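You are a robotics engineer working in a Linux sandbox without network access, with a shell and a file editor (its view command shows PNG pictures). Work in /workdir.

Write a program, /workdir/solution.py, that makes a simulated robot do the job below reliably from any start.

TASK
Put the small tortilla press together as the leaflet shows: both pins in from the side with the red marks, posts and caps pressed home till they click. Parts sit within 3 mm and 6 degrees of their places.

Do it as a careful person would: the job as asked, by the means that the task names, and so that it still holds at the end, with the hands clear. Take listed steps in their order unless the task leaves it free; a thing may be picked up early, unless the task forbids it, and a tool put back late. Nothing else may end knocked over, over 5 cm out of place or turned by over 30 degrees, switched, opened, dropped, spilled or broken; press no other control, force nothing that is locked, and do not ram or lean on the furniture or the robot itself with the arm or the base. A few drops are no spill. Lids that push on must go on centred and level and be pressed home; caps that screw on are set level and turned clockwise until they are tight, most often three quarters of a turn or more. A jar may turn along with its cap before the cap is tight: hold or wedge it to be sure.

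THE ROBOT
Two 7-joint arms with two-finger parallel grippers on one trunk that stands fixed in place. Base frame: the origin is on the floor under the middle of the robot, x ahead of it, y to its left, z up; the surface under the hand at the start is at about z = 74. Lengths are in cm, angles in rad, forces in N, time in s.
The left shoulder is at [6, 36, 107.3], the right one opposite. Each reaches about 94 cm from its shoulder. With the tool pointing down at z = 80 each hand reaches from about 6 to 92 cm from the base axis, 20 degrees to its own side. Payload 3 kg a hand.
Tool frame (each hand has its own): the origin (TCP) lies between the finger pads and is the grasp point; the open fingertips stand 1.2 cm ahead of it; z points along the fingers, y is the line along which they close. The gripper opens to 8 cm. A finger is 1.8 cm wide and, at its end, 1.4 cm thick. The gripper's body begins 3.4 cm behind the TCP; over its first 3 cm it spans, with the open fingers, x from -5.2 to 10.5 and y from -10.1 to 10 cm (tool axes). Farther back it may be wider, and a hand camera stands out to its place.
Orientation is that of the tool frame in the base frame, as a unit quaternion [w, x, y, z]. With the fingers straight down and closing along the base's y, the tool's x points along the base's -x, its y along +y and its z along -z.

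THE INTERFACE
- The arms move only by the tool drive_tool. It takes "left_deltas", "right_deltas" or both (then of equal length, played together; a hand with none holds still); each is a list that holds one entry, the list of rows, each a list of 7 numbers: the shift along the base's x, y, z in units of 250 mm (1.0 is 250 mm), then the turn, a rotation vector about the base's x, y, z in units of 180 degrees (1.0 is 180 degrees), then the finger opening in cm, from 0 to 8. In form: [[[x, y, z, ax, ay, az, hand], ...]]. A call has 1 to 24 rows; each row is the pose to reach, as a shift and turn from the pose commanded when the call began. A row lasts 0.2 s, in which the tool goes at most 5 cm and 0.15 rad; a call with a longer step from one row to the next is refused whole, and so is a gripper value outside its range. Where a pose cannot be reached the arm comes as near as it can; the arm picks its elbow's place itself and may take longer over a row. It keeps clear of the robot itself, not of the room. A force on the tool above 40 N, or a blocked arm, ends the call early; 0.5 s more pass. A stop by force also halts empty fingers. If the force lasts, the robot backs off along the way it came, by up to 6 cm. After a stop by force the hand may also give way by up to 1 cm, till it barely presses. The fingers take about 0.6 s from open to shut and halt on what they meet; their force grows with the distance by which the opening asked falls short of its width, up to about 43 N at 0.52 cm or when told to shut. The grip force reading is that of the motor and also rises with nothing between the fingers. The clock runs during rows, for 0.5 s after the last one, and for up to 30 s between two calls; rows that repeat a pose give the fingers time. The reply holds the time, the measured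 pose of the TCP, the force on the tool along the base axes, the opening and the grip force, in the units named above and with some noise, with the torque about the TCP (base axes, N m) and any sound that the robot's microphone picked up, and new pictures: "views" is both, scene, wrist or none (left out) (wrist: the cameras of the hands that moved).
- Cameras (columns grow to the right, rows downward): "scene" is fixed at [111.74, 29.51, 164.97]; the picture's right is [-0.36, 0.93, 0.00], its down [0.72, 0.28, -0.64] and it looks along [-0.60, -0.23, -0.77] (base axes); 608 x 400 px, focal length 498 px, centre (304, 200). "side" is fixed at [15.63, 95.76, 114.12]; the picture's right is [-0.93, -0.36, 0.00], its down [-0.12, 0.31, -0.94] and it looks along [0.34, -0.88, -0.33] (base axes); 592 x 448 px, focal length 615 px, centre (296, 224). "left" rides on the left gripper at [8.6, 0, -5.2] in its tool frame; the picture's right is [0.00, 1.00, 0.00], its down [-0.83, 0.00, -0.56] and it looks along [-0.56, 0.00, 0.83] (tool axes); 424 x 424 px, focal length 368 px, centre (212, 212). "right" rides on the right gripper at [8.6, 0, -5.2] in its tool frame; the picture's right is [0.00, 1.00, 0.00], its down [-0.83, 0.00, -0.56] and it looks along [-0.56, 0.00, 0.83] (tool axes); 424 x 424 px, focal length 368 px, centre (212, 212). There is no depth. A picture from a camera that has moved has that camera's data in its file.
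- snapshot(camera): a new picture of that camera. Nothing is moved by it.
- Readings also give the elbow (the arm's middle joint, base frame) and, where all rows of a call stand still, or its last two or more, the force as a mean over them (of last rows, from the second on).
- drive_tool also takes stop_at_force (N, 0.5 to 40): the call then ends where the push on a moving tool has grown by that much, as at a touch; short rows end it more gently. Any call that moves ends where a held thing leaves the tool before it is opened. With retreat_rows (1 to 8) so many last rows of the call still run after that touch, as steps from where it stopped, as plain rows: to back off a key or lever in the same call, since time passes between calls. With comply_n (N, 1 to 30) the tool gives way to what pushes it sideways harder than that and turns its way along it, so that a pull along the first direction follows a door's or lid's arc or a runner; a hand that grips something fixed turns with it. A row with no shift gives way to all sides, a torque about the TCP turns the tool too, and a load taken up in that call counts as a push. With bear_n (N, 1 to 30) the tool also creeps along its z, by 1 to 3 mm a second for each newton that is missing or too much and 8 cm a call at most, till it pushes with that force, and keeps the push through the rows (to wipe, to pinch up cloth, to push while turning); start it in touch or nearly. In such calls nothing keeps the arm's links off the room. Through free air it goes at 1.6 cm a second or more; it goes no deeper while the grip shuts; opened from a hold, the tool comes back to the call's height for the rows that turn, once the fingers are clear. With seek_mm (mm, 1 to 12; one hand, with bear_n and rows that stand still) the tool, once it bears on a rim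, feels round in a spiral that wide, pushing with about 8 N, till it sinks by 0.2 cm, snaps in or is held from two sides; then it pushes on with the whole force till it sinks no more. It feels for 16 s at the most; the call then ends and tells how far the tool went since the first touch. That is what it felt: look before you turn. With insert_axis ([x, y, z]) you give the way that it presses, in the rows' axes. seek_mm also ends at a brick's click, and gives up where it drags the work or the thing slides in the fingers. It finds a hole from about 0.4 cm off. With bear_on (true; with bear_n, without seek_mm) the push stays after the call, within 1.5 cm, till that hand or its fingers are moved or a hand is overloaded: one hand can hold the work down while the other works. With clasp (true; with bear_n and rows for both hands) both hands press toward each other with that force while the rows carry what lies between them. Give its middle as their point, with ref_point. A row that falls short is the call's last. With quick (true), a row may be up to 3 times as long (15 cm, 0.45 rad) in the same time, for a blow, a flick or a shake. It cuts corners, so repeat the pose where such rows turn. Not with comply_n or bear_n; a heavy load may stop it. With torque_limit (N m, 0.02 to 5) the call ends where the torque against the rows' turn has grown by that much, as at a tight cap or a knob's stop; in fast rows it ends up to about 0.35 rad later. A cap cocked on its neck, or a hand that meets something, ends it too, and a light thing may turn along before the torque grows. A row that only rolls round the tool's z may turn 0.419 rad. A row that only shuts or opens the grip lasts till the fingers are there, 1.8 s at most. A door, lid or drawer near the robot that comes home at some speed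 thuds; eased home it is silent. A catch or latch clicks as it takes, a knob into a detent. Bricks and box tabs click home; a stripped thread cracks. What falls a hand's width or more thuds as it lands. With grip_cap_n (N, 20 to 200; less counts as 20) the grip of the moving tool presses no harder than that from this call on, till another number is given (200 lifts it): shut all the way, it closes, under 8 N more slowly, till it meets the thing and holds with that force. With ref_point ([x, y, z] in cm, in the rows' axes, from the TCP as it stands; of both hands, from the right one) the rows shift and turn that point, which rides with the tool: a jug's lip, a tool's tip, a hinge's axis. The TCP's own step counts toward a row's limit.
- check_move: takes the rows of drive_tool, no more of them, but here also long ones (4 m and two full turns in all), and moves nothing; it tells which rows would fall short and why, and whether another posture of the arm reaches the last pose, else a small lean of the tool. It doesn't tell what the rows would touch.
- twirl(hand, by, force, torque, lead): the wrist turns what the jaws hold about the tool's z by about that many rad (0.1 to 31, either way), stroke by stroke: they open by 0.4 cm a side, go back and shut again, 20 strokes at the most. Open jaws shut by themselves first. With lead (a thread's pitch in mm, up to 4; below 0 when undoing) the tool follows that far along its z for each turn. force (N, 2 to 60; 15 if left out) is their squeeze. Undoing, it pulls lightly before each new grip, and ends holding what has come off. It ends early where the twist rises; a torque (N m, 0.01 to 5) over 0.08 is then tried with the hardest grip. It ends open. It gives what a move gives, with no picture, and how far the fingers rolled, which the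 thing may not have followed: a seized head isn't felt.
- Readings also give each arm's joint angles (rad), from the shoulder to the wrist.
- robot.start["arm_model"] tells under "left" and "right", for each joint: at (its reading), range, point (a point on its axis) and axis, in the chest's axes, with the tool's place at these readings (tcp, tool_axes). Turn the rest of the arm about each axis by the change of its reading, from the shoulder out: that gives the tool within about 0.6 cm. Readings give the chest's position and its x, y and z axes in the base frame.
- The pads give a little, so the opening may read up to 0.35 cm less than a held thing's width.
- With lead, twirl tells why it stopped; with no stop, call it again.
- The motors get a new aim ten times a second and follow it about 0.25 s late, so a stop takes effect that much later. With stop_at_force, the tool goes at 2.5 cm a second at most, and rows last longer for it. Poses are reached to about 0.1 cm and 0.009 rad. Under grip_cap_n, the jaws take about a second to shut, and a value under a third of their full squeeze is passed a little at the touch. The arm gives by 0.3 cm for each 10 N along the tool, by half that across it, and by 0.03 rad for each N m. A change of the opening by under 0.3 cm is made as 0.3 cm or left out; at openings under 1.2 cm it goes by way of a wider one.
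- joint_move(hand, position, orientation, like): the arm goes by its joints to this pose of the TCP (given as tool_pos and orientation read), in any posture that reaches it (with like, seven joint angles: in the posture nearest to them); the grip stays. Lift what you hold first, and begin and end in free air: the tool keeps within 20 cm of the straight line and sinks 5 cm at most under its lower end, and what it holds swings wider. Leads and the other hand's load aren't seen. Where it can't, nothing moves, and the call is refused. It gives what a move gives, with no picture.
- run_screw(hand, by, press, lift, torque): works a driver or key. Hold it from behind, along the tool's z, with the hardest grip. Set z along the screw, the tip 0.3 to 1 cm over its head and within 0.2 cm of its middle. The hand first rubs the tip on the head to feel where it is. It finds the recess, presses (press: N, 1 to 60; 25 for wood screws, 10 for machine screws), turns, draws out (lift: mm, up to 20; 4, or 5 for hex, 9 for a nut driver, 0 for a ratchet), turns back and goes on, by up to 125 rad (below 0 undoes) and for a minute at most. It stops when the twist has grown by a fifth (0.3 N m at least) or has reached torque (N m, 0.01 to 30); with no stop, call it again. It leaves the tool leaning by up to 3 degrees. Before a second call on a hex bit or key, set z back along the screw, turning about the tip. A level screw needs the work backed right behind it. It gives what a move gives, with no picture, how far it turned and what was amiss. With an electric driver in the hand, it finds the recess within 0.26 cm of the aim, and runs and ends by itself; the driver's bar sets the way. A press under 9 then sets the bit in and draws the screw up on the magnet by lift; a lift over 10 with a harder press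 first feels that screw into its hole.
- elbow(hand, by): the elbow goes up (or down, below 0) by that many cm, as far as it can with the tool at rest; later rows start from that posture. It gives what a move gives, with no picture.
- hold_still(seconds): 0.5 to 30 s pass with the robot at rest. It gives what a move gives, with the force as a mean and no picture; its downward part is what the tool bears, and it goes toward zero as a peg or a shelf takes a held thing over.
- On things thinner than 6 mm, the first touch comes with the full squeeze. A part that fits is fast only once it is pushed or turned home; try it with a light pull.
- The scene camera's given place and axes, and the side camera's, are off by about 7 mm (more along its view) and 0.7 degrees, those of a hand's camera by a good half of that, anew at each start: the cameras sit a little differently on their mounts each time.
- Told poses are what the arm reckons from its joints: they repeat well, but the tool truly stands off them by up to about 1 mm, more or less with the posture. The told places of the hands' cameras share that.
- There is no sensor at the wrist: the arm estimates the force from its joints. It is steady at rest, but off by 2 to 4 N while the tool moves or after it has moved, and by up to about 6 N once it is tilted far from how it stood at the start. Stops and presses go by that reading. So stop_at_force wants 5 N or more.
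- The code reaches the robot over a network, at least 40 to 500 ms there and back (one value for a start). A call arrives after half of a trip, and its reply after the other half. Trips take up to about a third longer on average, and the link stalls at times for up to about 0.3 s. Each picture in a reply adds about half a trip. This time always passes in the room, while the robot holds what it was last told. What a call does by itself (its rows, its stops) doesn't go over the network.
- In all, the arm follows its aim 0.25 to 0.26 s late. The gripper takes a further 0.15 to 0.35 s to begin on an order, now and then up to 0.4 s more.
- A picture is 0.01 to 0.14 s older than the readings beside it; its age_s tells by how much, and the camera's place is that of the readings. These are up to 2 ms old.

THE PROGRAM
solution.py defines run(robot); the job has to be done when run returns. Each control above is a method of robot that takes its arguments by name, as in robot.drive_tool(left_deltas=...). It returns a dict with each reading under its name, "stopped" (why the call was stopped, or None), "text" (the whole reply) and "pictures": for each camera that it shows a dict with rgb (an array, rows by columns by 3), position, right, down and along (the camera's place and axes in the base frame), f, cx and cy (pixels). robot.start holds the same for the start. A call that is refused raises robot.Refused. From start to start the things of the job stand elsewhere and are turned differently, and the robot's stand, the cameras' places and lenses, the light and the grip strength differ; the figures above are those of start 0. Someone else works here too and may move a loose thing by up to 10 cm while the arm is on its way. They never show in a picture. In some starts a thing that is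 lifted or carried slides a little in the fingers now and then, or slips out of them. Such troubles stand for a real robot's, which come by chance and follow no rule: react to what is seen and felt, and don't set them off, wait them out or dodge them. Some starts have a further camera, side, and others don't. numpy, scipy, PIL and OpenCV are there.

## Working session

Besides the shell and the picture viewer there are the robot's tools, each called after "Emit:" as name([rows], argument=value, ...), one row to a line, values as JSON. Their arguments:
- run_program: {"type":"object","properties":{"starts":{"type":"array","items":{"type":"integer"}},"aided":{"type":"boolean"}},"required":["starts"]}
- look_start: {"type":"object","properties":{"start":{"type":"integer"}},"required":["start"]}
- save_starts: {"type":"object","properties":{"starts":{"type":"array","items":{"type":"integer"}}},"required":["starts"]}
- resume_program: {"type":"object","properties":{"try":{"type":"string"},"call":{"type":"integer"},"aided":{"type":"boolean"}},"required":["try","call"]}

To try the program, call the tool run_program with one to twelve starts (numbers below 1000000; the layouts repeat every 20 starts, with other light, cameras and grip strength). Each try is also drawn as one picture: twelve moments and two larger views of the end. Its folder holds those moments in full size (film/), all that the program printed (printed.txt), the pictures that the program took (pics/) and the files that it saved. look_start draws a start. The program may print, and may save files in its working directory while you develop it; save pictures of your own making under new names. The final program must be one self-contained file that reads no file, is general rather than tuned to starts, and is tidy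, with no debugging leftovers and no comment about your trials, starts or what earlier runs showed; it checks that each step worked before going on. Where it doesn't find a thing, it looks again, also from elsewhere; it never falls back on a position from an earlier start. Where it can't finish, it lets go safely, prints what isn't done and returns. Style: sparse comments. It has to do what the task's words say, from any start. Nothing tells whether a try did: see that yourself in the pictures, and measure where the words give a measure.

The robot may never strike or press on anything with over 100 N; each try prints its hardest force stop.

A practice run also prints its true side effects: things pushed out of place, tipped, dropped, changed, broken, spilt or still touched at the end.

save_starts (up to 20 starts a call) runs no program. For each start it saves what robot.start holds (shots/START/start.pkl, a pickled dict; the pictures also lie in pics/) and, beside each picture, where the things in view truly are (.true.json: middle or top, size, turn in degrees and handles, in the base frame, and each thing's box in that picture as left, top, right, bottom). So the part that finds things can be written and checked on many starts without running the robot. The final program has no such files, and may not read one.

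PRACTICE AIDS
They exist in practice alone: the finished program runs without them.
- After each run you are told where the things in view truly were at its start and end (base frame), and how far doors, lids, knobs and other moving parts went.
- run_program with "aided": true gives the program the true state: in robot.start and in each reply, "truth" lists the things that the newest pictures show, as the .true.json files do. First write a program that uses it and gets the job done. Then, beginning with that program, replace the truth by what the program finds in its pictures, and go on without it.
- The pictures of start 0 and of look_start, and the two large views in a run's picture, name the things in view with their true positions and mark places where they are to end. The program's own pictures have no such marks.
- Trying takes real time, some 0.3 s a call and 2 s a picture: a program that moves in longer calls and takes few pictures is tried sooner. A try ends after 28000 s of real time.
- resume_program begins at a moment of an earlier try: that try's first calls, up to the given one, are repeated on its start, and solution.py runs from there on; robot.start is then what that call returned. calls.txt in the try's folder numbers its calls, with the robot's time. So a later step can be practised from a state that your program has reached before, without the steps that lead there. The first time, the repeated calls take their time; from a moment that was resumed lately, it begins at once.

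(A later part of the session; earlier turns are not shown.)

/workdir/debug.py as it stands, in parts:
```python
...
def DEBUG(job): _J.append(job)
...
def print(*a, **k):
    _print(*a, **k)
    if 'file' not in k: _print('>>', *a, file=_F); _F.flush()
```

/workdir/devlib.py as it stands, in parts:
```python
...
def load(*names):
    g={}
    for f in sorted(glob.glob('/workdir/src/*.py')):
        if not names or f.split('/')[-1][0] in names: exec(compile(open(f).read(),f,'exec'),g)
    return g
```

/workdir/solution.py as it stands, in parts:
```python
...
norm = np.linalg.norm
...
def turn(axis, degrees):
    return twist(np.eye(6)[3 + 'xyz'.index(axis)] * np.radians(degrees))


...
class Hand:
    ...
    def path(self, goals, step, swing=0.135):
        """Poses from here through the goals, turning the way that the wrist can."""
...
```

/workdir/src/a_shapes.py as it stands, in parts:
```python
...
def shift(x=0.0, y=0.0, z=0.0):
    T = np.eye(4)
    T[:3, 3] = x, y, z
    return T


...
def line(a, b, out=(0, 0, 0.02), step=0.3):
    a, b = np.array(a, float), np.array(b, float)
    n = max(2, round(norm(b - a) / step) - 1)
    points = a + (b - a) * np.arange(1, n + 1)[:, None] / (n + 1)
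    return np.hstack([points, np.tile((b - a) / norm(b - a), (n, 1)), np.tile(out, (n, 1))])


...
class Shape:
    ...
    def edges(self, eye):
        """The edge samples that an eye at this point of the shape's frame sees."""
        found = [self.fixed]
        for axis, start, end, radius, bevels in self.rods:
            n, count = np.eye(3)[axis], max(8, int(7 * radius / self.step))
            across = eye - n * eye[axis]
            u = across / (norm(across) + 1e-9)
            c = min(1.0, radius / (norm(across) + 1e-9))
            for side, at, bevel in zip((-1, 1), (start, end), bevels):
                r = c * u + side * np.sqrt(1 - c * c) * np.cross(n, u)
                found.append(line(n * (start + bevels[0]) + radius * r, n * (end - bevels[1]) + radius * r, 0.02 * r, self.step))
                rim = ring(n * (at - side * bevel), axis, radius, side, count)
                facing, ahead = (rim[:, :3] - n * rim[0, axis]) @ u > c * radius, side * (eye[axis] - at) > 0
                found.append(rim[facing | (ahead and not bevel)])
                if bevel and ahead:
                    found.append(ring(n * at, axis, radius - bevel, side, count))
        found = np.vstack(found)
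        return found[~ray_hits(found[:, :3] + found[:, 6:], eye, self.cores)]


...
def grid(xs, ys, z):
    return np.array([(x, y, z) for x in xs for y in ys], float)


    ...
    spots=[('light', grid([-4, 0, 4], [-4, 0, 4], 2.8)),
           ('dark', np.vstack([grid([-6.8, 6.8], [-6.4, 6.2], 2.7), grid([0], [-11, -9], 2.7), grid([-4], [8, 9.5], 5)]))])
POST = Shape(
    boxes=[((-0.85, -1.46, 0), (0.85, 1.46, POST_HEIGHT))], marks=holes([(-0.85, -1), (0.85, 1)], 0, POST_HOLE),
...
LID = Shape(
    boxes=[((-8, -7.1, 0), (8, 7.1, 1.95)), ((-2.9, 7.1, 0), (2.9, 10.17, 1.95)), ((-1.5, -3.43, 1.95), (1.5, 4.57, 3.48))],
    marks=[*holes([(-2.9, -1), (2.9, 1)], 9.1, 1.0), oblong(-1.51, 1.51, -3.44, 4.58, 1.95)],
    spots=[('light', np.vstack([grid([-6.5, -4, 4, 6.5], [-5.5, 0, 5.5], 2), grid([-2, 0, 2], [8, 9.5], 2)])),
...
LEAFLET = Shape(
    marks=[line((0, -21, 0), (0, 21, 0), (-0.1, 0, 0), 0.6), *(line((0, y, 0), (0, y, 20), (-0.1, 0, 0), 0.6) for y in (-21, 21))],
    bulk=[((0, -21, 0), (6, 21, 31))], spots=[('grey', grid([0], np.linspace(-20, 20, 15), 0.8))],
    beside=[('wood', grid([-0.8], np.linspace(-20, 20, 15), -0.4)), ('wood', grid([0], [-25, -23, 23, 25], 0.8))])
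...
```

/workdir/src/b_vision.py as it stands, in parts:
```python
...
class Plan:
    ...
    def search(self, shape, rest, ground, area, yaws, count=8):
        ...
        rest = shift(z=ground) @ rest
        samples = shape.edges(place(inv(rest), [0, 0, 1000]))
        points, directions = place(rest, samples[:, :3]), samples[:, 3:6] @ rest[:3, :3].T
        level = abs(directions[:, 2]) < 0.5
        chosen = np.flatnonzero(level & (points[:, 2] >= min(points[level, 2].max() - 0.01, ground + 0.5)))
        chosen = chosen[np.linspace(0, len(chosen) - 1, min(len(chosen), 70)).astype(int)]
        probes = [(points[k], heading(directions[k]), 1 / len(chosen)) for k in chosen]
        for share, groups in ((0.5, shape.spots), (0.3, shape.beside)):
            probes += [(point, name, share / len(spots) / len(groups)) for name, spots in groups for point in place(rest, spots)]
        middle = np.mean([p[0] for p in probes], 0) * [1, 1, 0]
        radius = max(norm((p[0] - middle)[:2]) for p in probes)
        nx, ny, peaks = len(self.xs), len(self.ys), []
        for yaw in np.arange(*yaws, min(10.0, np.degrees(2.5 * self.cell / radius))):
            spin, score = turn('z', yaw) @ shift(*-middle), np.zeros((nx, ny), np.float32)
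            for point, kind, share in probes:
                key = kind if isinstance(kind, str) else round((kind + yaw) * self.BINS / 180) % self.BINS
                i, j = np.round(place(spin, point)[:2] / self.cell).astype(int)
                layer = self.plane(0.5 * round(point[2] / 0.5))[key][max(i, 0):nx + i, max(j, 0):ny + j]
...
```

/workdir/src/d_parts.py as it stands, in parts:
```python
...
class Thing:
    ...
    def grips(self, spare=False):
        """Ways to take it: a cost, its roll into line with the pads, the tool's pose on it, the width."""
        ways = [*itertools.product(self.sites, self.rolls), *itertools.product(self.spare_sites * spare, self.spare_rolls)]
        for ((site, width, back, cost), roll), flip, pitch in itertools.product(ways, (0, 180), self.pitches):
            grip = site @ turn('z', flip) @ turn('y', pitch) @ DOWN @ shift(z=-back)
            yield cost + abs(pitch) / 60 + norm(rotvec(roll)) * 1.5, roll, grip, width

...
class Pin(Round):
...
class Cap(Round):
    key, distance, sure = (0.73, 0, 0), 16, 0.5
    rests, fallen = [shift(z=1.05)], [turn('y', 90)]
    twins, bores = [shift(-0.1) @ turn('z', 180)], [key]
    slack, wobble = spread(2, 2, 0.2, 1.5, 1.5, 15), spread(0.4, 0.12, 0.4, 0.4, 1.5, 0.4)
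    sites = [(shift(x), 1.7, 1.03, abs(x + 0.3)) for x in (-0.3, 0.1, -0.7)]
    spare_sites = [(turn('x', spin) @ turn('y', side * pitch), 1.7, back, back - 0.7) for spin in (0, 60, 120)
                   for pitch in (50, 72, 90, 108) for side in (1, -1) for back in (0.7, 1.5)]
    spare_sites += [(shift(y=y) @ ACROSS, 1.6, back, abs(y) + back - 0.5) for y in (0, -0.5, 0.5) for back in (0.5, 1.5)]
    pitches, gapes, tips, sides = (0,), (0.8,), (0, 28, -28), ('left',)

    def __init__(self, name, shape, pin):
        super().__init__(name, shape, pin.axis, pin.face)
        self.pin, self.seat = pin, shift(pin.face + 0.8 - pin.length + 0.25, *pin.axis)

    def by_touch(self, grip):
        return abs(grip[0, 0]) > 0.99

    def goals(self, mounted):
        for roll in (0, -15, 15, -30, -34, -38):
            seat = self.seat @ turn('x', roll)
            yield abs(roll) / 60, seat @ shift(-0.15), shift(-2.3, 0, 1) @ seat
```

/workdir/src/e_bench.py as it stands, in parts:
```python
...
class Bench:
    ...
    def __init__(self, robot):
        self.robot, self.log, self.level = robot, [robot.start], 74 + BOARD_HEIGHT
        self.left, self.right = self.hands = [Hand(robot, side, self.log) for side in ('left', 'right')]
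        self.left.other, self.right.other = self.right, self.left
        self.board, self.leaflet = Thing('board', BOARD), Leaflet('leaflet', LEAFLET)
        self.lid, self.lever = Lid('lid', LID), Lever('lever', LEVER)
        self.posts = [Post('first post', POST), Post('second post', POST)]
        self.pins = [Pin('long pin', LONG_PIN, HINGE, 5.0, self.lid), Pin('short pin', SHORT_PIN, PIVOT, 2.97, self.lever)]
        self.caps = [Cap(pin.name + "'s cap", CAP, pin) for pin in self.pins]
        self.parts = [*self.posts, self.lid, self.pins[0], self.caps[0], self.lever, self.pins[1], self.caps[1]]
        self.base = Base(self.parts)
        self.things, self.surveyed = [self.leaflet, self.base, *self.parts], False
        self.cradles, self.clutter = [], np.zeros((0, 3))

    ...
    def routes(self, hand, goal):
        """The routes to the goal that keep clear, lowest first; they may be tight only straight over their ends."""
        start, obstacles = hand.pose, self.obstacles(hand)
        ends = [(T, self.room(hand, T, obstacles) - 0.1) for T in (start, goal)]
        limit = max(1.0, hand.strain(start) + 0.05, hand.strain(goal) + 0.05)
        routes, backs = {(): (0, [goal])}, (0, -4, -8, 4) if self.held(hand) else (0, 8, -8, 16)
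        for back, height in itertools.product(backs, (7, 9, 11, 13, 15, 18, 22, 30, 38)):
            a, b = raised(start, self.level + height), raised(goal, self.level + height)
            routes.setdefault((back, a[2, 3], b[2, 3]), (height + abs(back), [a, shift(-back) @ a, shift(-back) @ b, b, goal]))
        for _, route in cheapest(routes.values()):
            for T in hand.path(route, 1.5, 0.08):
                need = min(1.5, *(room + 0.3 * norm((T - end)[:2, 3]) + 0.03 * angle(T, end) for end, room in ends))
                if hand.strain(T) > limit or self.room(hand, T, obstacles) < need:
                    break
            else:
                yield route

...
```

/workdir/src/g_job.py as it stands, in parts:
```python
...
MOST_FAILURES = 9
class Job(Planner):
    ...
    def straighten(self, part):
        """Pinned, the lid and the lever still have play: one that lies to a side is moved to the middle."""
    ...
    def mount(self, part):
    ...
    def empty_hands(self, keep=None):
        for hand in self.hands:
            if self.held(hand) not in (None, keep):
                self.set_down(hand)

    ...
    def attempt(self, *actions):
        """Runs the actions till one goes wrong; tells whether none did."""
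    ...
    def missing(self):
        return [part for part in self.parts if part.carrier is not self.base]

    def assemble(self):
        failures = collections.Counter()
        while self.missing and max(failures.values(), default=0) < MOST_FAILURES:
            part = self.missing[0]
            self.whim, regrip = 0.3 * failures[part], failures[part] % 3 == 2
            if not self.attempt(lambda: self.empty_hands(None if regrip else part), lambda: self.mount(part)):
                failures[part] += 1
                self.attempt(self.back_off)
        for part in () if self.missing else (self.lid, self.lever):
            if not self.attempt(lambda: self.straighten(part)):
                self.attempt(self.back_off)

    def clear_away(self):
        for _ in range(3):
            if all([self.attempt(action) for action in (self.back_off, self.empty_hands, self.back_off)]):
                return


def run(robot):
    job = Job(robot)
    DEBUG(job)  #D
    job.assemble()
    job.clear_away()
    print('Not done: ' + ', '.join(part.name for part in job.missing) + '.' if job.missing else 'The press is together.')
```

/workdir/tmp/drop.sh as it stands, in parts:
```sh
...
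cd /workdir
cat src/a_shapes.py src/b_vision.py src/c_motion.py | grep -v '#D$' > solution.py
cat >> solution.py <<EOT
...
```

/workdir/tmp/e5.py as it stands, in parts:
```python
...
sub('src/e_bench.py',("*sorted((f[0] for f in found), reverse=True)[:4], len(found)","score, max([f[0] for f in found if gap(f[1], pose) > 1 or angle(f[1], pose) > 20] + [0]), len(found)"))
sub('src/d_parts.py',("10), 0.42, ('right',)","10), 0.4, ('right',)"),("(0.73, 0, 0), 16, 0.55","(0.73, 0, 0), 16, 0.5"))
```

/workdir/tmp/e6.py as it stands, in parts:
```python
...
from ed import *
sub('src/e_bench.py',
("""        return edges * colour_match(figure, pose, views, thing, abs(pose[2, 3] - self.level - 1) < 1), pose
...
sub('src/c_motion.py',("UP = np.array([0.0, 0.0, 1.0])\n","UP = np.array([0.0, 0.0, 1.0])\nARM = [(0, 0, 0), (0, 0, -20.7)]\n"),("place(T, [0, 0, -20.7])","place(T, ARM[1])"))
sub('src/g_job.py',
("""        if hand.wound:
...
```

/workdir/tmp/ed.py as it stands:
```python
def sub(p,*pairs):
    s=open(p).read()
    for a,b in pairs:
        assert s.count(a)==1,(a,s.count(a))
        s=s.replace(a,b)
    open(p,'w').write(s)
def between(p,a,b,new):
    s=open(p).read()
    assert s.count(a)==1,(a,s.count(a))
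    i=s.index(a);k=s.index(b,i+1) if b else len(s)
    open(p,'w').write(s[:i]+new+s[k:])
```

```bash
cd /workdir && python3 - <<'EOF'
import sys; sys.path.insert(0,'tmp')
from ed import *
sub('src/a_shapes.py',
('''                found.append(line(n * (start + bevels[0]) + radius * r, n * (end - bevels[1]) + radius * r, 0.02 * r, self.step))
''','''                a, b = n * (start + bevels[0]) + radius * r, n * (end - bevels[1]) + radius * r
                found.append(line(a, b, 0.02 * r, self.step))
'''),
('''grid([0], [-11, -9], 2.7), grid([-4], [8, 9.5], 5)]))])''','''grid([0], [-11, -9], 2.7),
                               grid([-4], [8, 9.5], 5)]))])'''),
('''(2.9, 10.17, 1.95)), ((-1.5, -3.43''','''(2.9, 10.17, 1.95)),
           ((-1.5, -3.43'''),
('''(-0.1, 0, 0), 0.6), *(line((0, y, 0)''','''(-0.1, 0, 0), 0.6),
           *(line((0, y, 0)'''))
sub('src/b_vision.py',
('''share / len(spots) / len(groups)) for name, spots''','''share / len(spots) / len(groups))
                       for name, spots'''))
sub('src/d_parts.py',
('''self.rolls), *itertools.product(self.spare_sites''','''self.rolls),
                *itertools.product(self.spare_sites'''),
('''abs(y) + back - 0.5) for y in (0, -0.5, 0.5)''','''abs(y) + back - 0.5)
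                    for y in (0, -0.5, 0.5)'''))
sub('src/e_bench.py',
('''5.0, self.lid), Pin(''','''5.0, self.lid),
                     Pin('''),
('''            routes.setdefault((back, a[2, 3], b[2, 3]), (height + abs(back), [a, shift(-back) @ a, shift(-back) @ b, b, goal]))
''','''            route = [a, shift(-back) @ a, shift(-back) @ b, b, goal]
            routes.setdefault((back, a[2, 3], b[2, 3]), (height + abs(back), route))
'''))
between('src/g_job.py','    def assemble(self):',None,'''    def assemble(self):
        """Mounts the parts in the leaflet's order; returns what is left undone."""
        failures = collections.Counter()
        while self.missing and max(failures.values(), default=0) < MOST_FAILURES:
            part = self.missing[0]
            self.whim, regrip = 0.3 * failures[part], failures[part] % 3 == 2
            if not self.attempt(lambda: self.empty_hands(None if regrip else part), lambda: self.mount(part)):
                failures[part] += 1
                self.attempt(self.back_off)
        undone = [f'mounting the {part.name}' for part in self.missing]
        for part in () if undone else (self.lid, self.lever):
            if not self.attempt(lambda: self.straighten(part)):
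                undone.append(f'straightening the {part.name}')
                self.attempt(self.back_off)
        return undone

    def clear_away(self):
        """Lays down what the hands hold and takes them to their rests; tells whether that worked."""
        steps = (self.back_off, self.empty_hands, self.back_off)
        return any(all([self.attempt(step) for step in steps]) for _ in range(3))


def run(robot):
    job = Job(robot)
    DEBUG(job)  #D
    undone = job.assemble()
    if not job.clear_away():
        undone.append('taking the hands clear')
    print(f'Not done: {", ".join(undone)}.' if undone else 'The press is together.')
''')
EOF
./build.sh final && awk 'length>120' solution.py | wc -l; grep -n "#" solution.py | cut -c1-150; grep -n -E "note\(|DEBUG|pickle|open\(" solution.py; cp -r src old/src_053; cp solution.py old/final_053.py
```

```text
1902 solution.py
0
14:# ---------------------------------------------------------------- frames
74:# ---------------------------------------------------------------- shapes
75:# An edge sample is a row: the point, the edge's direction, and a step out of the solid.
230:# Every part's x axis runs along its pin. The base has its red marks at +x and its ears at +y.
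299:# ---------------------------------------------------------------- pictures
302:# How many pixels far a fit looks for edges, step by step.
586:# ---------------------------------------------------------------- arms
734:# ---------------------------------------------------------------- parts
741:    # The attitudes in which it is expected, may lie after a fall, or may lean on something.
743:    # Poses that look the same but for the holes, and those holes.
745:    # How far its pose is in doubt on the table and in the fingers, and the score of a sure sighting.
747:    # Its middle, the point that has to fit, the distance to look from, and how far it can slide down in the fingers.
749:    # A site is where the tool may hold it: a frame, the width there, how far the TCP stays back, a cost.
752:    # Spare sites only serve to lay it down anew, in one of its lays or at a tip from which it topples into that.
969:# ---------------------------------------------------------------- looking and moving among the things
1308:# ---------------------------------------------------------------- choosing grips and places
1340:        # After failures, chance varies the choice of grip.
1457:# ---------------------------------------------------------------- the job
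1460:# Where to feel for an opening: a point, and three rings round it.
1683:        # A part that lands on a rim may tip in the fingers unfelt, so each such miss shifts the first probe.
```

Emit:
run_program(starts=[51,52,53,54,55,56,57,58,59,60], aided=false)

```text
start 51: the program ran to its end; ended at 1335 s after 710 calls; force stops 0; side effects: none; picture: runs/053_start51/film.png
truly, at the start (base frame, cm): press base middle [37.1, 0.6, 77.7], turned 85.0 degrees; press lid middle [47.0, 40.2, 76.9], turned 106.0 degrees; press lever middle [54.3, -19.1, 76.9], turned 1.0 degrees; long hinge pin middle [43.6, -24.3, 76.2], turned 178.0 degrees; short lever pin middle [36.5, -25.8, 76.2], turned 178.0 degrees; press post middle [31.9, 16.3, 79.2], turned -92.0 degrees; press post middle [31.0, -11.7, 79.2], turned -92.0 degrees; pin cap middle [45.1, 20.8, 76.4], turned -2.0 degrees; pin cap middle [38.1, 21.1, 76.4], turned -2.0 degrees; tortilla press leaflet middle [72.6, 0.6, 87.3], turned -89.0 degrees; grey work board middle [42.4, 1.9, 75.1], turned -92.0 degrees
truly, at the end (base frame, cm): press base middle [38.0, 2.1, 77.7], turned -92.0 degrees; press lid middle [40.1, 2.0, 79.7], turned -92.0 degrees; press lever middle [40.8, 1.9, 82.6], turned -92.0 degrees; long hinge pin middle [47.7, 1.6, 79.0], turned 178.0 degrees; short lever pin middle [29.0, 2.3, 82.6], turned 178.0 degrees; press post middle [28.9, 0.3, 80.3], turned 88.0 degrees; press post middle [29.1, 4.5, 80.3], turned 88.0 degrees; pin cap middle [47.9, 7.8, 79.0], turned -2.0 degrees; pin cap middle [29.1, 6.5, 82.6], turned -2.0 degrees
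Trouble: the short pin's cap does not go onto its pin.
Trouble: the short pin's cap does not go onto its pin.
The press is together.

start 52: the program ran to its end; ended at 1267 s after 634 calls; force stops 0; side effects: none; picture: runs/053_start52/film.png
truly, at the start (base frame, cm): press base middle [42.6, 13.0, 77.7], turned -90.0 degrees; press lid middle [54.2, 50.5, 76.9], turned -112.0 degrees; press lever middle [57.7, -8.9, 76.6], turned -177.0 degrees; long hinge pin middle [45.3, -13.1, 76.2], turned 180.0 degrees; short lever pin middle [38.3, -14.8, 76.2], turned 180.0 degrees; press post middle [32.5, 27.1, 79.2], turned -90.0 degrees; press post middle [32.4, -0.9, 79.2], turned -90.0 degrees; pin cap middle [45.6, 32.0, 76.4], turned 0.0 degrees; pin cap middle [38.6, 32.0, 76.4], turned 0.0 degrees; tortilla press leaflet middle [72.5, 15.2, 87.3], turned -89.0 degrees; grey work board middle [43.4, 13.0, 75.1], turned -90.0 degrees
truly, at the end (base frame, cm): press base middle [40.8, 11.3, 77.7], turned -91.0 degrees; press lid middle [43.0, 11.2, 79.7], turned -91.0 degrees; press lever middle [43.5, 11.3, 82.6], turned -91.0 degrees; long hinge pin middle [50.6, 10.9, 79.0], turned 179.0 degrees; short lever pin middle [31.8, 11.4, 82.6], turned 179.0 degrees; press post middle [31.8, 13.6, 80.3], turned -91.0 degrees; press post middle [31.7, 9.5, 80.3], turned -91.0 degrees; pin cap middle [50.7, 17.1, 79.0], turned -1.0 degrees; pin cap middle [31.9, 15.6, 82.6], turned -1.0 degrees
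Trouble: the hole of the lever is out of line.
Trouble: the hole of the lever is out of line.
The press is together.

start 53: the program ran to its end; ended at 1055 s after 471 calls; force stops 0; side effects: none; picture: runs/053_start53/film.png
truly, at the start (base frame, cm): press base middle [41.7, 1.2, 77.7], turned -89.0 degrees; press lid middle [39.4, 37.6, 76.9], turned 178.0 degrees; press lever middle [53.9, -25.1, 76.9], turned -179.0 degrees; long hinge pin middle [44.9, -24.9, 76.2], turned -179.0 degrees; short lever pin middle [37.9, -26.7, 76.2], turned -179.0 degrees; press post middle [31.3, 15.0, 79.2], turned -89.0 degrees; press post middle [31.7, -13.0, 79.2], turned -89.0 degrees; pin cap middle [44.3, 20.2, 76.4], turned 1.0 degrees; pin cap middle [37.3, 20.1, 76.4], turned 1.0 degrees; tortilla press leaflet middle [72.7, -1.2, 87.3], turned -89.0 degrees; grey work board middle [42.5, 1.2, 75.1], turned -89.0 degrees
truly, at the end (base frame, cm): press base middle [37.9, 3.0, 77.7], turned -88.0 degrees; press lid middle [40.1, 3.1, 79.7], turned -88.0 degrees; press lever middle [40.7, 3.2, 82.6], turned -88.0 degrees; long hinge pin middle [47.7, 3.2, 79.0], turned -178.0 degrees; short lever pin middle [28.9, 2.7, 82.6], turned -178.0 degrees; press post middle [28.8, 4.9, 80.3], turned -89.0 degrees; press post middle [28.9, 0.7, 80.3], turned -88.0 degrees; pin cap middle [47.5, 9.4, 79.0], turned 2.0 degrees; pin cap middle [28.7, 6.9, 82.6], turned 2.0 degrees
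The press is together.

start 54: the program ran to its end; ended at 1073 s after 476 calls; force stops 0; side effects: none; picture: runs/053_start54/film.png
truly, at the start (base frame, cm): press base middle [46.7, 7.2, 77.7], turned -92.0 degrees; press lid middle [62.2, 39.8, 76.9], turned -80.0 degrees; press lever middle [54.1, -21.3, 76.3], turned -179.0 degrees; long hinge pin middle [48.7, -19.0, 76.2], turned 178.0 degrees; short lever pin middle [41.7, -20.5, 76.2], turned 178.0 degrees; press post middle [36.9, 21.5, 79.2], turned -92.0 degrees; press post middle [36.1, -6.5, 79.2], turned -92.0 degrees; pin cap middle [50.1, 26.1, 76.4], turned -2.0 degrees; pin cap middle [43.1, 26.3, 76.4], turned -2.0 degrees; grey work board middle [47.5, 7.1, 75.1], turned -92.0 degrees; tortilla press leaflet middle [77.2, 6.1, 87.3], turned -90.0 degrees
truly, at the end (base frame, cm): press base middle [46.0, 7.2, 77.7], turned -91.0 degrees; press lid middle [48.3, 7.1, 79.7], turned -91.0 degrees; press lever middle [48.8, 7.1, 82.6], turned -92.0 degrees; long hinge pin middle [55.8, 6.8, 79.0], turned 179.0 degrees; short lever pin middle [37.0, 7.3, 82.6], turned 179.0 degrees; press post middle [37.0, 9.5, 80.3], turned -91.0 degrees; press post middle [37.0, 5.3, 80.3], turned -91.0 degrees; pin cap middle [56.0, 13.0, 79.0], turned -1.0 degrees; pin cap middle [37.1, 11.5, 82.6], turned -1.0 degrees
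The press is together.

start 55: the program ran to its end; ended at 990 s after 445 calls; force stops 0; side effects: none; picture: runs/053_start55/film.png
truly, at the start (base frame, cm): press base middle [45.4, 9.7, 77.7], turned -94.0 degrees; press lid middle [61.6, 49.4, 76.9], turned -180.0 degrees; press lever middle [64.6, -16.1, 76.9], turned -180.0 degrees; long hinge pin middle [55.5, -15.8, 76.2], turned -180.0 degrees; short lever pin middle [48.5, -17.5, 76.2], turned -180.0 degrees; press post middle [42.6, 24.4, 79.2], turned -90.0 degrees; press post middle [42.6, -3.6, 79.2], turned -90.0 degrees; pin cap middle [55.7, 29.4, 76.4], turned 0.0 degrees; pin cap middle [48.7, 29.4, 76.4], turned 0.0 degrees; grey work board middle [53.6, 10.4, 75.1], turned -90.0 degrees; tortilla press leaflet middle [82.1, 9.2, 87.3], turned -88.0 degrees
truly, at the end (base frame, cm): press base middle [45.4, 9.8, 77.7], turned -95.0 degrees; press lid middle [47.6, 9.6, 79.7], turned -95.0 degrees; press lever middle [48.2, 9.7, 82.6], turned -95.0 degrees; long hinge pin middle [55.2, 8.8, 79.0], turned 175.0 degrees; short lever pin middle [36.4, 10.5, 82.6], turned 175.0 degrees; press post middle [36.6, 12.7, 80.3], turned -95.0 degrees; press post middle [36.2, 8.5, 80.3], turned -95.0 degrees; pin cap middle [55.7, 15.0, 79.0], turned -5.0 degrees; pin cap middle [36.8, 14.7, 82.6], turned -5.0 degrees
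The press is together.

start 56: the program ran to its end; ended at 879 s after 473 calls; force stops 0; side effects: none; picture: runs/053_start56/film.png
truly, at the start (base frame, cm): press base middle [46.5, 7.4, 77.7], turned -90.0 degrees; press lid middle [46.0, 47.0, 76.9], turned 12.0 degrees; press lever middle [57.9, -19.7, 76.9], turned 8.0 degrees; long hinge pin middle [49.4, -18.7, 76.2], turned -180.0 degrees; short lever pin middle [42.4, -20.5, 76.2], turned -180.0 degrees; press post middle [36.2, 21.3, 79.2], turned -90.0 degrees; press post middle [36.3, -6.7, 79.2], turned -90.0 degrees; pin cap middle [49.2, 26.4, 76.4], turned 0.0 degrees; pin cap middle [42.2, 26.4, 76.4], turned 0.0 degrees; grey work board middle [47.3, 7.4, 75.1], turned -90.0 degrees; tortilla press leaflet middle [76.5, 20.6, 87.3], turned -87.0 degrees
truly, at the end (base frame, cm): press base middle [42.5, 7.5, 77.7], turned -99.0 degrees; press lid middle [44.8, 7.1, 79.7], turned -99.0 degrees; press lever middle [45.3, 7.1, 82.6], turned -100.0 degrees; long hinge pin middle [52.2, 5.8, 79.0], turned 170.0 degrees; short lever pin middle [33.7, 8.9, 82.6], turned 171.0 degrees; press post middle [34.0, 11.1, 80.3], turned -100.0 degrees; press post middle [33.3, 6.9, 80.3], turned -99.0 degrees; pin cap middle [53.2, 11.9, 79.0], turned -10.0 degrees; pin cap middle [34.3, 13.0, 82.6], turned -9.0 degrees
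The press is together.

start 57: the program ran to its end; ended at 887 s after 470 calls; force stops 0; side effects: none; picture: runs/053_start57/film.png
truly, at the start (base frame, cm): press base middle [41.8, 12.2, 77.7], turned -90.0 degrees; press lid middle [46.1, 51.5, 76.9], turned -38.0 degrees; press lever middle [54.2, -17.9, 76.9], turned 160.0 degrees; long hinge pin middle [44.5, -14.0, 76.2], turned 180.0 degrees; short lever pin middle [37.5, -15.7, 76.2], turned 180.0 degrees; press post middle [31.6, 26.2, 79.2], turned -90.0 degrees; press post middle [31.6, -1.8, 79.2], turned -90.0 degrees; pin cap middle [44.7, 31.2, 76.4], turned 0.0 degrees; pin cap middle [37.7, 31.2, 76.4], turned 0.0 degrees; tortilla press leaflet middle [71.5, 14.5, 87.3], turned -90.0 degrees; grey work board middle [42.6, 12.2, 75.1], turned -90.0 degrees
truly, at the end (base frame, cm): press base middle [39.9, 10.4, 77.7], turned -90.0 degrees; press lid middle [42.3, 10.3, 79.7], turned -90.0 degrees; press lever middle [42.7, 10.4, 82.6], turned -91.0 degrees; long hinge pin middle [49.8, 10.2, 79.0], turned 180.0 degrees; short lever pin middle [31.0, 10.3, 82.6], turned 180.0 degrees; press post middle [31.0, 12.5, 80.3], turned -90.0 degrees; press post middle [30.9, 8.3, 80.3], turned -90.0 degrees; pin cap middle [49.8, 16.4, 79.0], turned 0.0 degrees; pin cap middle [31.0, 14.5, 82.6], turned 0.0 degrees
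The press is together.

start 58: the program ran to its end; ended at 916 s after 493 calls; force stops 0; side effects: none; picture: runs/053_start58/film.png
truly, at the start (base frame, cm): press base middle [47.0, 4.0, 77.7], turned -89.0 degrees; press lid middle [52.0, 41.9, 76.9], turned -13.0 degrees; press lever middle [60.4, -19.6, 76.9], turned -173.0 degrees; long hinge pin middle [50.3, -22.1, 76.2], turned -179.0 degrees; short lever pin middle [43.4, -23.9, 76.2], turned -179.0 degrees; press post middle [36.5, 17.8, 79.2], turned -89.0 degrees; press post middle [37.1, -10.2, 79.2], turned -89.0 degrees; pin cap middle [49.4, 23.1, 76.4], turned 1.0 degrees; pin cap middle [42.4, 22.9, 76.4], turned 1.0 degrees; tortilla press leaflet middle [77.5, 15.1, 87.3], turned -90.0 degrees; grey work board middle [47.8, 4.0, 75.1], turned -89.0 degrees
truly, at the end (base frame, cm): press base middle [42.1, 5.9, 77.7], turned -88.0 degrees; press lid middle [44.4, 6.0, 79.7], turned -88.0 degrees; press lever middle [44.8, 6.0, 82.6], turned -88.0 degrees; long hinge pin middle [51.9, 6.1, 79.0], turned -178.0 degrees; short lever pin middle [33.0, 5.5, 82.6], turned -178.0 degrees; press post middle [33.0, 7.7, 80.3], turned -88.0 degrees; press post middle [33.1, 3.5, 80.3], turned -88.0 degrees; pin cap middle [51.7, 12.3, 79.0], turned 2.0 degrees; pin cap middle [32.9, 9.7, 82.6], turned 2.0 degrees
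The press is together.

start 59: the program ran to its end; ended at 967 s after 473 calls; force stops 0; side effects: none; picture: runs/053_start59/film.png
truly, at the start (base frame, cm): press base middle [45.6, 15.3, 77.7], turned -88.0 degrees; press lid middle [43.3, 44.7, 76.9], turned 14.0 degrees; press lever middle [46.7, -23.3, 76.3], turned 178.0 degrees; long hinge pin middle [43.1, -15.5, 76.2], turned 178.0 degrees; short lever pin middle [36.0, -17.0, 76.2], turned 178.0 degrees; press post middle [31.5, 25.0, 79.2], turned -92.0 degrees; press post middle [30.6, -2.9, 79.2], turned -92.0 degrees; pin cap middle [44.8, 29.6, 76.4], turned -2.0 degrees; pin cap middle [37.8, 29.8, 76.4], turned -2.0 degrees; tortilla press leaflet middle [71.8, 15.7, 87.3], turned -89.0 degrees; grey work board middle [42.0, 10.7, 75.1], turned -92.0 degrees
truly, at the end (base frame, cm): press base middle [40.4, 10.8, 77.7], turned -89.0 degrees; press lid middle [42.7, 10.9, 79.7], turned -89.0 degrees; press lever middle [43.3, 10.9, 82.6], turned -89.0 degrees; long hinge pin middle [50.3, 10.9, 79.0], turned -179.0 degrees; short lever pin middle [31.4, 10.5, 82.6], turned -178.0 degrees; press post middle [31.4, 12.7, 80.3], turned -89.0 degrees; press post middle [31.5, 8.5, 80.3], turned -88.0 degrees; pin cap middle [50.2, 17.1, 79.0], turned 1.0 degrees; pin cap middle [31.3, 14.7, 82.6], turned 2.0 degrees
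The press is together.

start 60: the program ran to its end; ended at 966 s after 487 calls; force stops 0; side effects: none; picture: runs/053_start60/film.png
truly, at the start (base frame, cm): press base middle [56.9, 6.1, 77.7], turned -88.0 degrees; press lid middle [59.5, 43.2, 76.9], turned 111.0 degrees; press lever middle [64.7, -28.3, 76.8], turned 171.0 degrees; long hinge pin middle [57.9, -22.3, 76.2], turned 179.0 degrees; short lever pin middle [50.9, -23.9, 76.2], turned 179.0 degrees; press post middle [45.5, 18.0, 79.2], turned -91.0 degrees; press post middle [45.1, -10.0, 79.2], turned -91.0 degrees; pin cap middle [58.7, 22.9, 76.4], turned -1.0 degrees; pin cap middle [51.7, 23.0, 76.4], turned -1.0 degrees; grey work board middle [56.3, 3.9, 75.1], turned -91.0 degrees
truly, at the end (base frame, cm): press base middle [54.5, 8.1, 77.7], turned -82.0 degrees; press lid middle [56.7, 8.4, 79.7], turned -82.0 degrees; press lever middle [57.3, 8.5, 82.6], turned -82.0 degrees; long hinge pin middle [64.3, 9.4, 79.0], turned -172.0 degrees; short lever pin middle [45.6, 6.7, 82.6], turned -172.0 degrees; press post middle [45.3, 8.9, 80.3], turned -82.0 degrees; press post middle [45.9, 4.8, 80.3], turned -82.0 degrees; pin cap middle [63.4, 15.5, 79.0], turned 8.0 degrees; pin cap middle [45.1, 10.9, 82.6], turned 8.0 degrees
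The press is together.
```

```bash
cd /workdir && cmp solution.py old/final_053.py && cmp solution.py runs/053_start60/solution.py && echo "solution.py is the tried build" && cat > tmp/endcheck.py <<'EOF'
import numpy as np
# base, lid, lever, long pin, short pin, post, post, cap, cap: x y z turn, as reported at the end
E={
51:"38.0 2.1 77.7 -92;40.1 2.0 79.7 -92;40.8 1.9 82.6 -92;47.7 1.6 79.0 178;29.0 2.3 82.6 178;29.1 4.5 80.3 88;28.9 0.3 80.3 88;47.9 7.8 79.0 -2;29.1 6.5 82.6 -2",
52:"40.8 11.3 77.7 -91;43.0 11.2 79.7 -91;43.5 11.3 82.6 -91;50.6 10.9 79.0 179;31.8 11.4 82.6 179;31.8 13.6 80.3 -91;31.7 9.5 80.3 -91;50.7 17.1 79.0 -1;31.9 15.6 82.6 -1",
53:"37.9 3.0 77.7 -88;40.1 3.1 79.7 -88;40.7 3.2 82.6 -88;47.7 3.2 79.0 -178;28.9 2.7 82.6 -178;28.8 4.9 80.3 -89;28.9 0.7 80.3 -88;47.5 9.4 79.0 2;28.7 6.9 82.6 2",
54:"46.0 7.2 77.7 -91;48.3 7.1 79.7 -91;48.8 7.1 82.6 -92;55.8 6.8 79.0 179;37.0 7.3 82.6 179;37.0 9.5 80.3 -91;37.0 5.3 80.3 -91;56.0 13.0 79.0 -1;37.1 11.5 82.6 -1",
55:"45.4 9.8 77.7 -95;47.6 9.6 79.7 -95;48.2 9.7 82.6 -95;55.2 8.8 79.0 175;36.4 10.5 82.6 175;36.6 12.7 80.3 -95;36.2 8.5 80.3 -95;55.7 15.0 79.0 -5;36.8 14.7 82.6 -5",
56:"42.5 7.5 77.7 -99;44.8 7.1 79.7 -99;45.3 7.1 82.6 -100;52.2 5.8 79.0 170;33.7 8.9 82.6 171;34.0 11.1 80.3 -100;33.3 6.9 80.3 -99;53.2 11.9 79.0 -10;34.3 13.0 82.6 -9",
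57:"39.9 10.4 77.7 -90;42.3 10.3 79.7 -90;42.7 10.4 82.6 -91;49.8 10.2 79.0 180;31.0 10.3 82.6 180;31.0 12.5 80.3 -90;30.9 8.3 80.3 -90;49.8 16.4 79.0 0;31.0 14.5 82.6 0",
58:"42.1 5.9 77.7 -88;44.4 6.0 79.7 -88;44.8 6.0 82.6 -88;51.9 6.1 79.0 -178;33.0 5.5 82.6 -178;33.0 7.7 80.3 -88;33.1 3.5 80.3 -88;51.7 12.3 79.0 2;32.9 9.7 82.6 2",
59:"40.4 10.8 77.7 -89;42.7 10.9 79.7 -89;43.3 10.9 82.6 -89;50.3 10.9 79.0 -179;31.4 10.5 82.6 -178;31.4 12.7 80.3 -89;31.5 8.5 80.3 -88;50.2 17.1 79.0 1;31.3 14.7 82.6 2",
60:"54.5 8.1 77.7 -82;56.7 8.4 79.7 -82;57.3 8.5 82.6 -82;64.3 9.4 79.0 -172;45.6 6.7 82.6 -172;45.3 8.9 80.3 -82;45.9 4.8 80.3 -82;63.4 15.5 79.0 8;45.1 10.9 82.6 8"}
# the middles' places from the measured shapes: along the base, toward the side away from the red marks, height
W=np.array([(2.23,0,79.7),(2.78,0,82.6),(9.8,-.15,79.0),(-9,-.12,82.6),(-9,2.12,80.3),(-9,-2.12,80.3),(9.8,6.05,79.0),(-9,4.08,82.6)])
N='lid lever longpin shortpin post post cap cap'.split()
for s,t in E.items():
    A=np.array([r.split() for r in t.split(';')],float);b,P=A[0],A[1:]
    def err(y):
        c,n=np.cos(np.radians(y+90)),np.sin(np.radians(y+90));d=P[:,:2]-b[:2]
        return np.linalg.norm(np.c_[d@[c,n],d@[-n,c],P[:,2]]-W,axis=1)
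    e=err(b[3]);turn=abs((P[:,3]-b[3]+45)%90-45)
    print(s,'mm off:',(10*e).round(1),'worst',N[e.argmax()],'| turn off max',turn.max())
EOF
python3 tmp/endcheck.py; ls runs/053_start51 runs/053_start51/film
```

```text
solution.py is the tried build
51 mm off: [1.3 1.1 0.9 0.1 0.4 0.3 1.1 0.5] worst lid | turn off max 0.0
52 mm off: [0.7 0.9 0.8 0.6 0.4 1.7 0.8 0.7] worst post | turn off max 0.0
53 mm off: [0.4 1.1 0.1 1.3 1.  1.5 0.2 1.5] worst post | turn off max 1.0
54 mm off: [0.9 0.6 0.8 0.6 0.4 0.7 1.2 0.7] worst cap | turn off max 1.0
55 mm off: [0.2 1.5 0.5 0.4 0.2 0.6 0.3 0.5] worst lever | turn off max 0.0
56 mm off: [1.1 0.6 0.5 1.5 1.1 0.9 0.9 0.8] worst shortpin | turn off max 1.0
57 mm off: [2.  0.2 1.1 1.  1.  0.2 1.1 1. ] worst lid | turn off max 1.0
58 mm off: [0.7 0.8 0.1 1.1 0.3 0.9 0.2 0.7] worst shortpin | turn off max 0.0
59 mm off: [0.9 1.3 1.3 0.2 0.7 0.7 1.3 0.4] worst cap | turn off max 1.0
60 mm off: [0.1 0.5 1.1 0.3 0.5 0.5 0.6 0.8] worst longpin | turn off max 0.0
runs/053_start51:
calls.txt
film
film.png
pics
printed.txt
solution.py

runs/053_start51/film:
00_0s.png
01_42s.png
02_109s.png
03_156s.png
04_224s.png
05_309s.png
06_481s.png
07_659s.png
08_864s.png
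09_1010s.png
10_1183s.png
11_1335s.png
```

View /workdir/runs/053_start51/film.png

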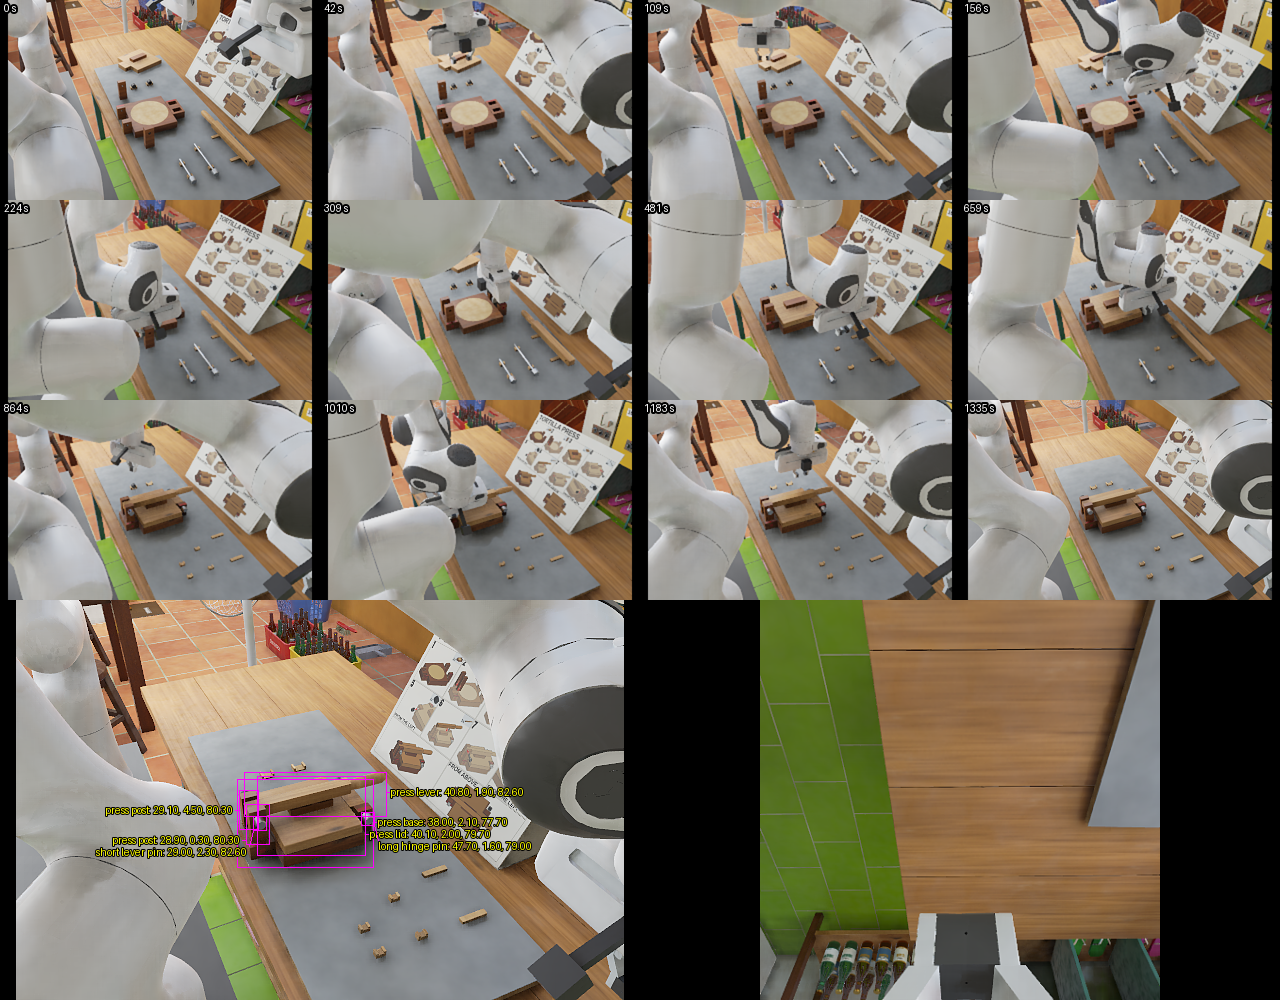

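```bash
cd /workdir && ls runs/053_start52/pics | tail -8 && python3 - <<'EOF'
import glob, json, cv2, numpy as np
B={51:(38.0,2.1),52:(40.8,11.3),53:(37.9,3.0),54:(46.0,7.2),55:(45.4,9.8),56:(42.5,7.5),57:(39.9,10.4),58:(42.1,5.9),59:(40.4,10.8),60:(54.5,8.1)}
tiles=[]
for s,(x,y) in B.items():
    best=None
    for f in sorted(glob.glob(f'runs/053_start{s}/pics/*.png'))[-14:]:
        d=json.load(open(f[:-4]+'.json'))
        p=np.array(d['position']);v=np.array([x,y,80])-p;al=np.array(d['along'])
        if v@al/np.linalg.norm(v)<0.85: continue
        k=v[1]/np.linalg.norm(v)
        if best is None or k>best[0]: best=(k,f)
    im=cv2.imread(best[1])[::-1,::-1].copy()
    cv2.putText(im,str(s),(6,26),cv2.FONT_HERSHEY_SIMPLEX,0.9,(0,255,255),2)
    tiles.append(cv2.resize(im,(384,384)));print(s,best[1][-16:],round(best[0],2))
cv2.imwrite('tmp/ends_053.png',np.vstack([np.hstack(tiles[:5]),np.hstack(tiles[5:])]))
EOF
```

```text
670_left.json
670_left.png
673_left.json
673_left.png
676_left.json
676_left.png
679_left.json
679_left.png
51 cs/703_right.png 0.71
52 cs/629_right.png 0.69
53 cs/452_right.png 0.68
54 ics/509_left.png 0.42
55 cs/437_right.png 0.47
56 cs/462_right.png 0.47
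57 cs/461_right.png 0.69
58 cs/464_right.png 0.7
59 cs/462_right.png 0.42
60 cs/478_right.png 0.71
```

View /workdir/tmp/ends_053.png

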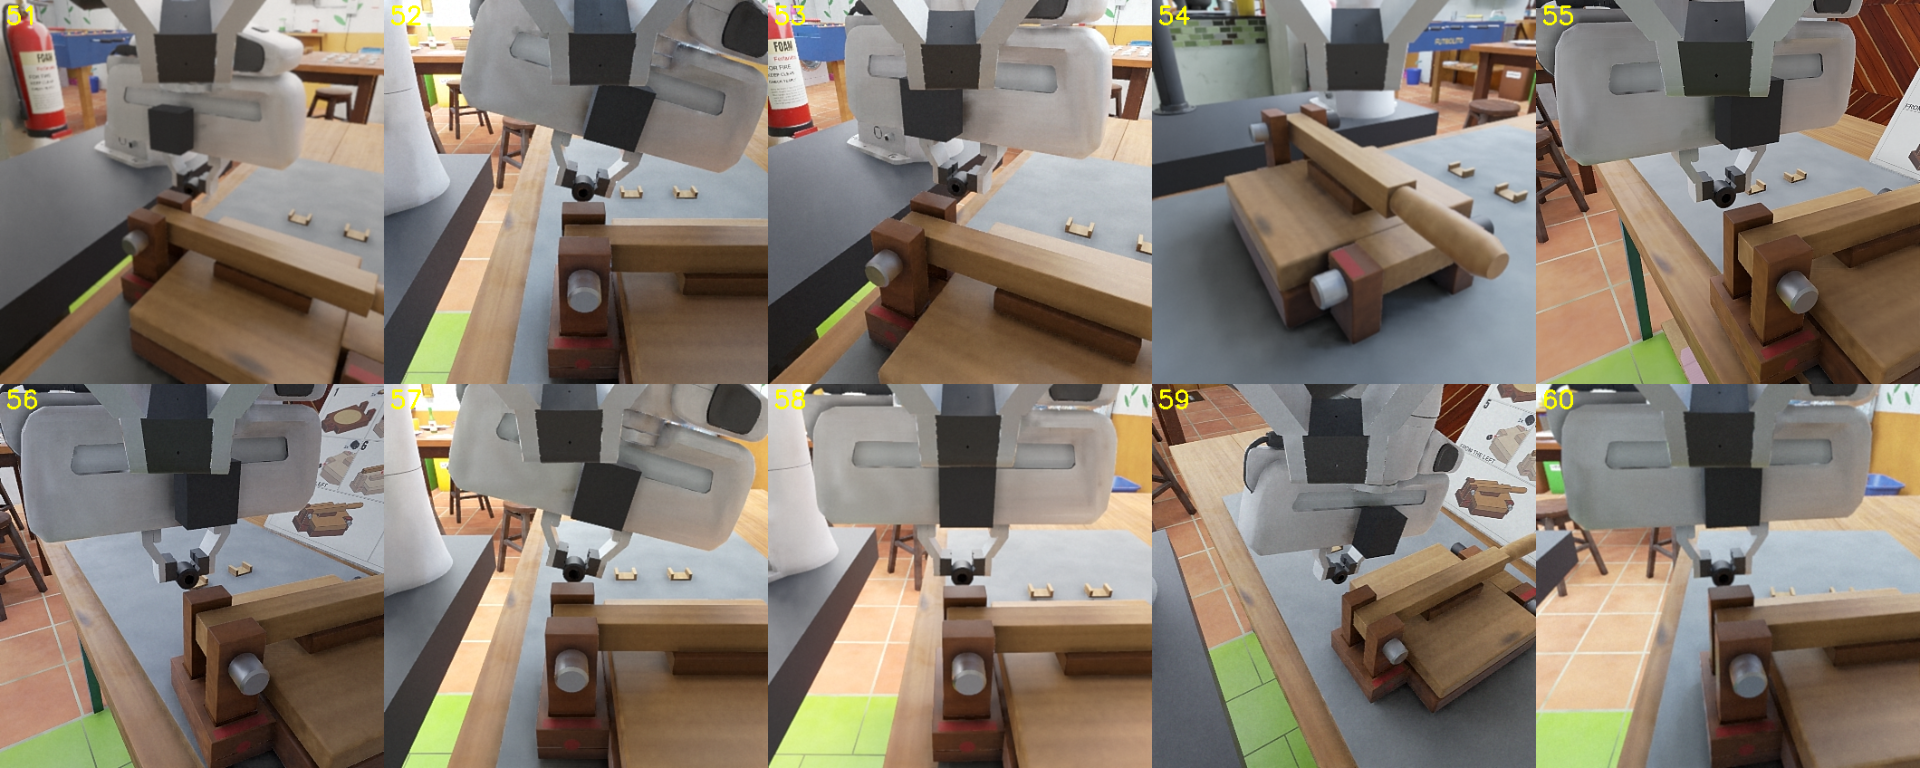

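```bash
cd /workdir && python3 - <<'EOF'
import glob, cv2, numpy as np
fs=sorted(glob.glob('runs/053_start60/pics/*.png'))[-12:]
t=[cv2.resize(cv2.imread(f)[::-1,::-1].copy(),(320,320)) for f in fs]
cv2.imwrite('tmp/end60.png',np.vstack([np.hstack(t[:6]),np.hstack(t[6:])]))
EOF
```

```text
(no output)
```

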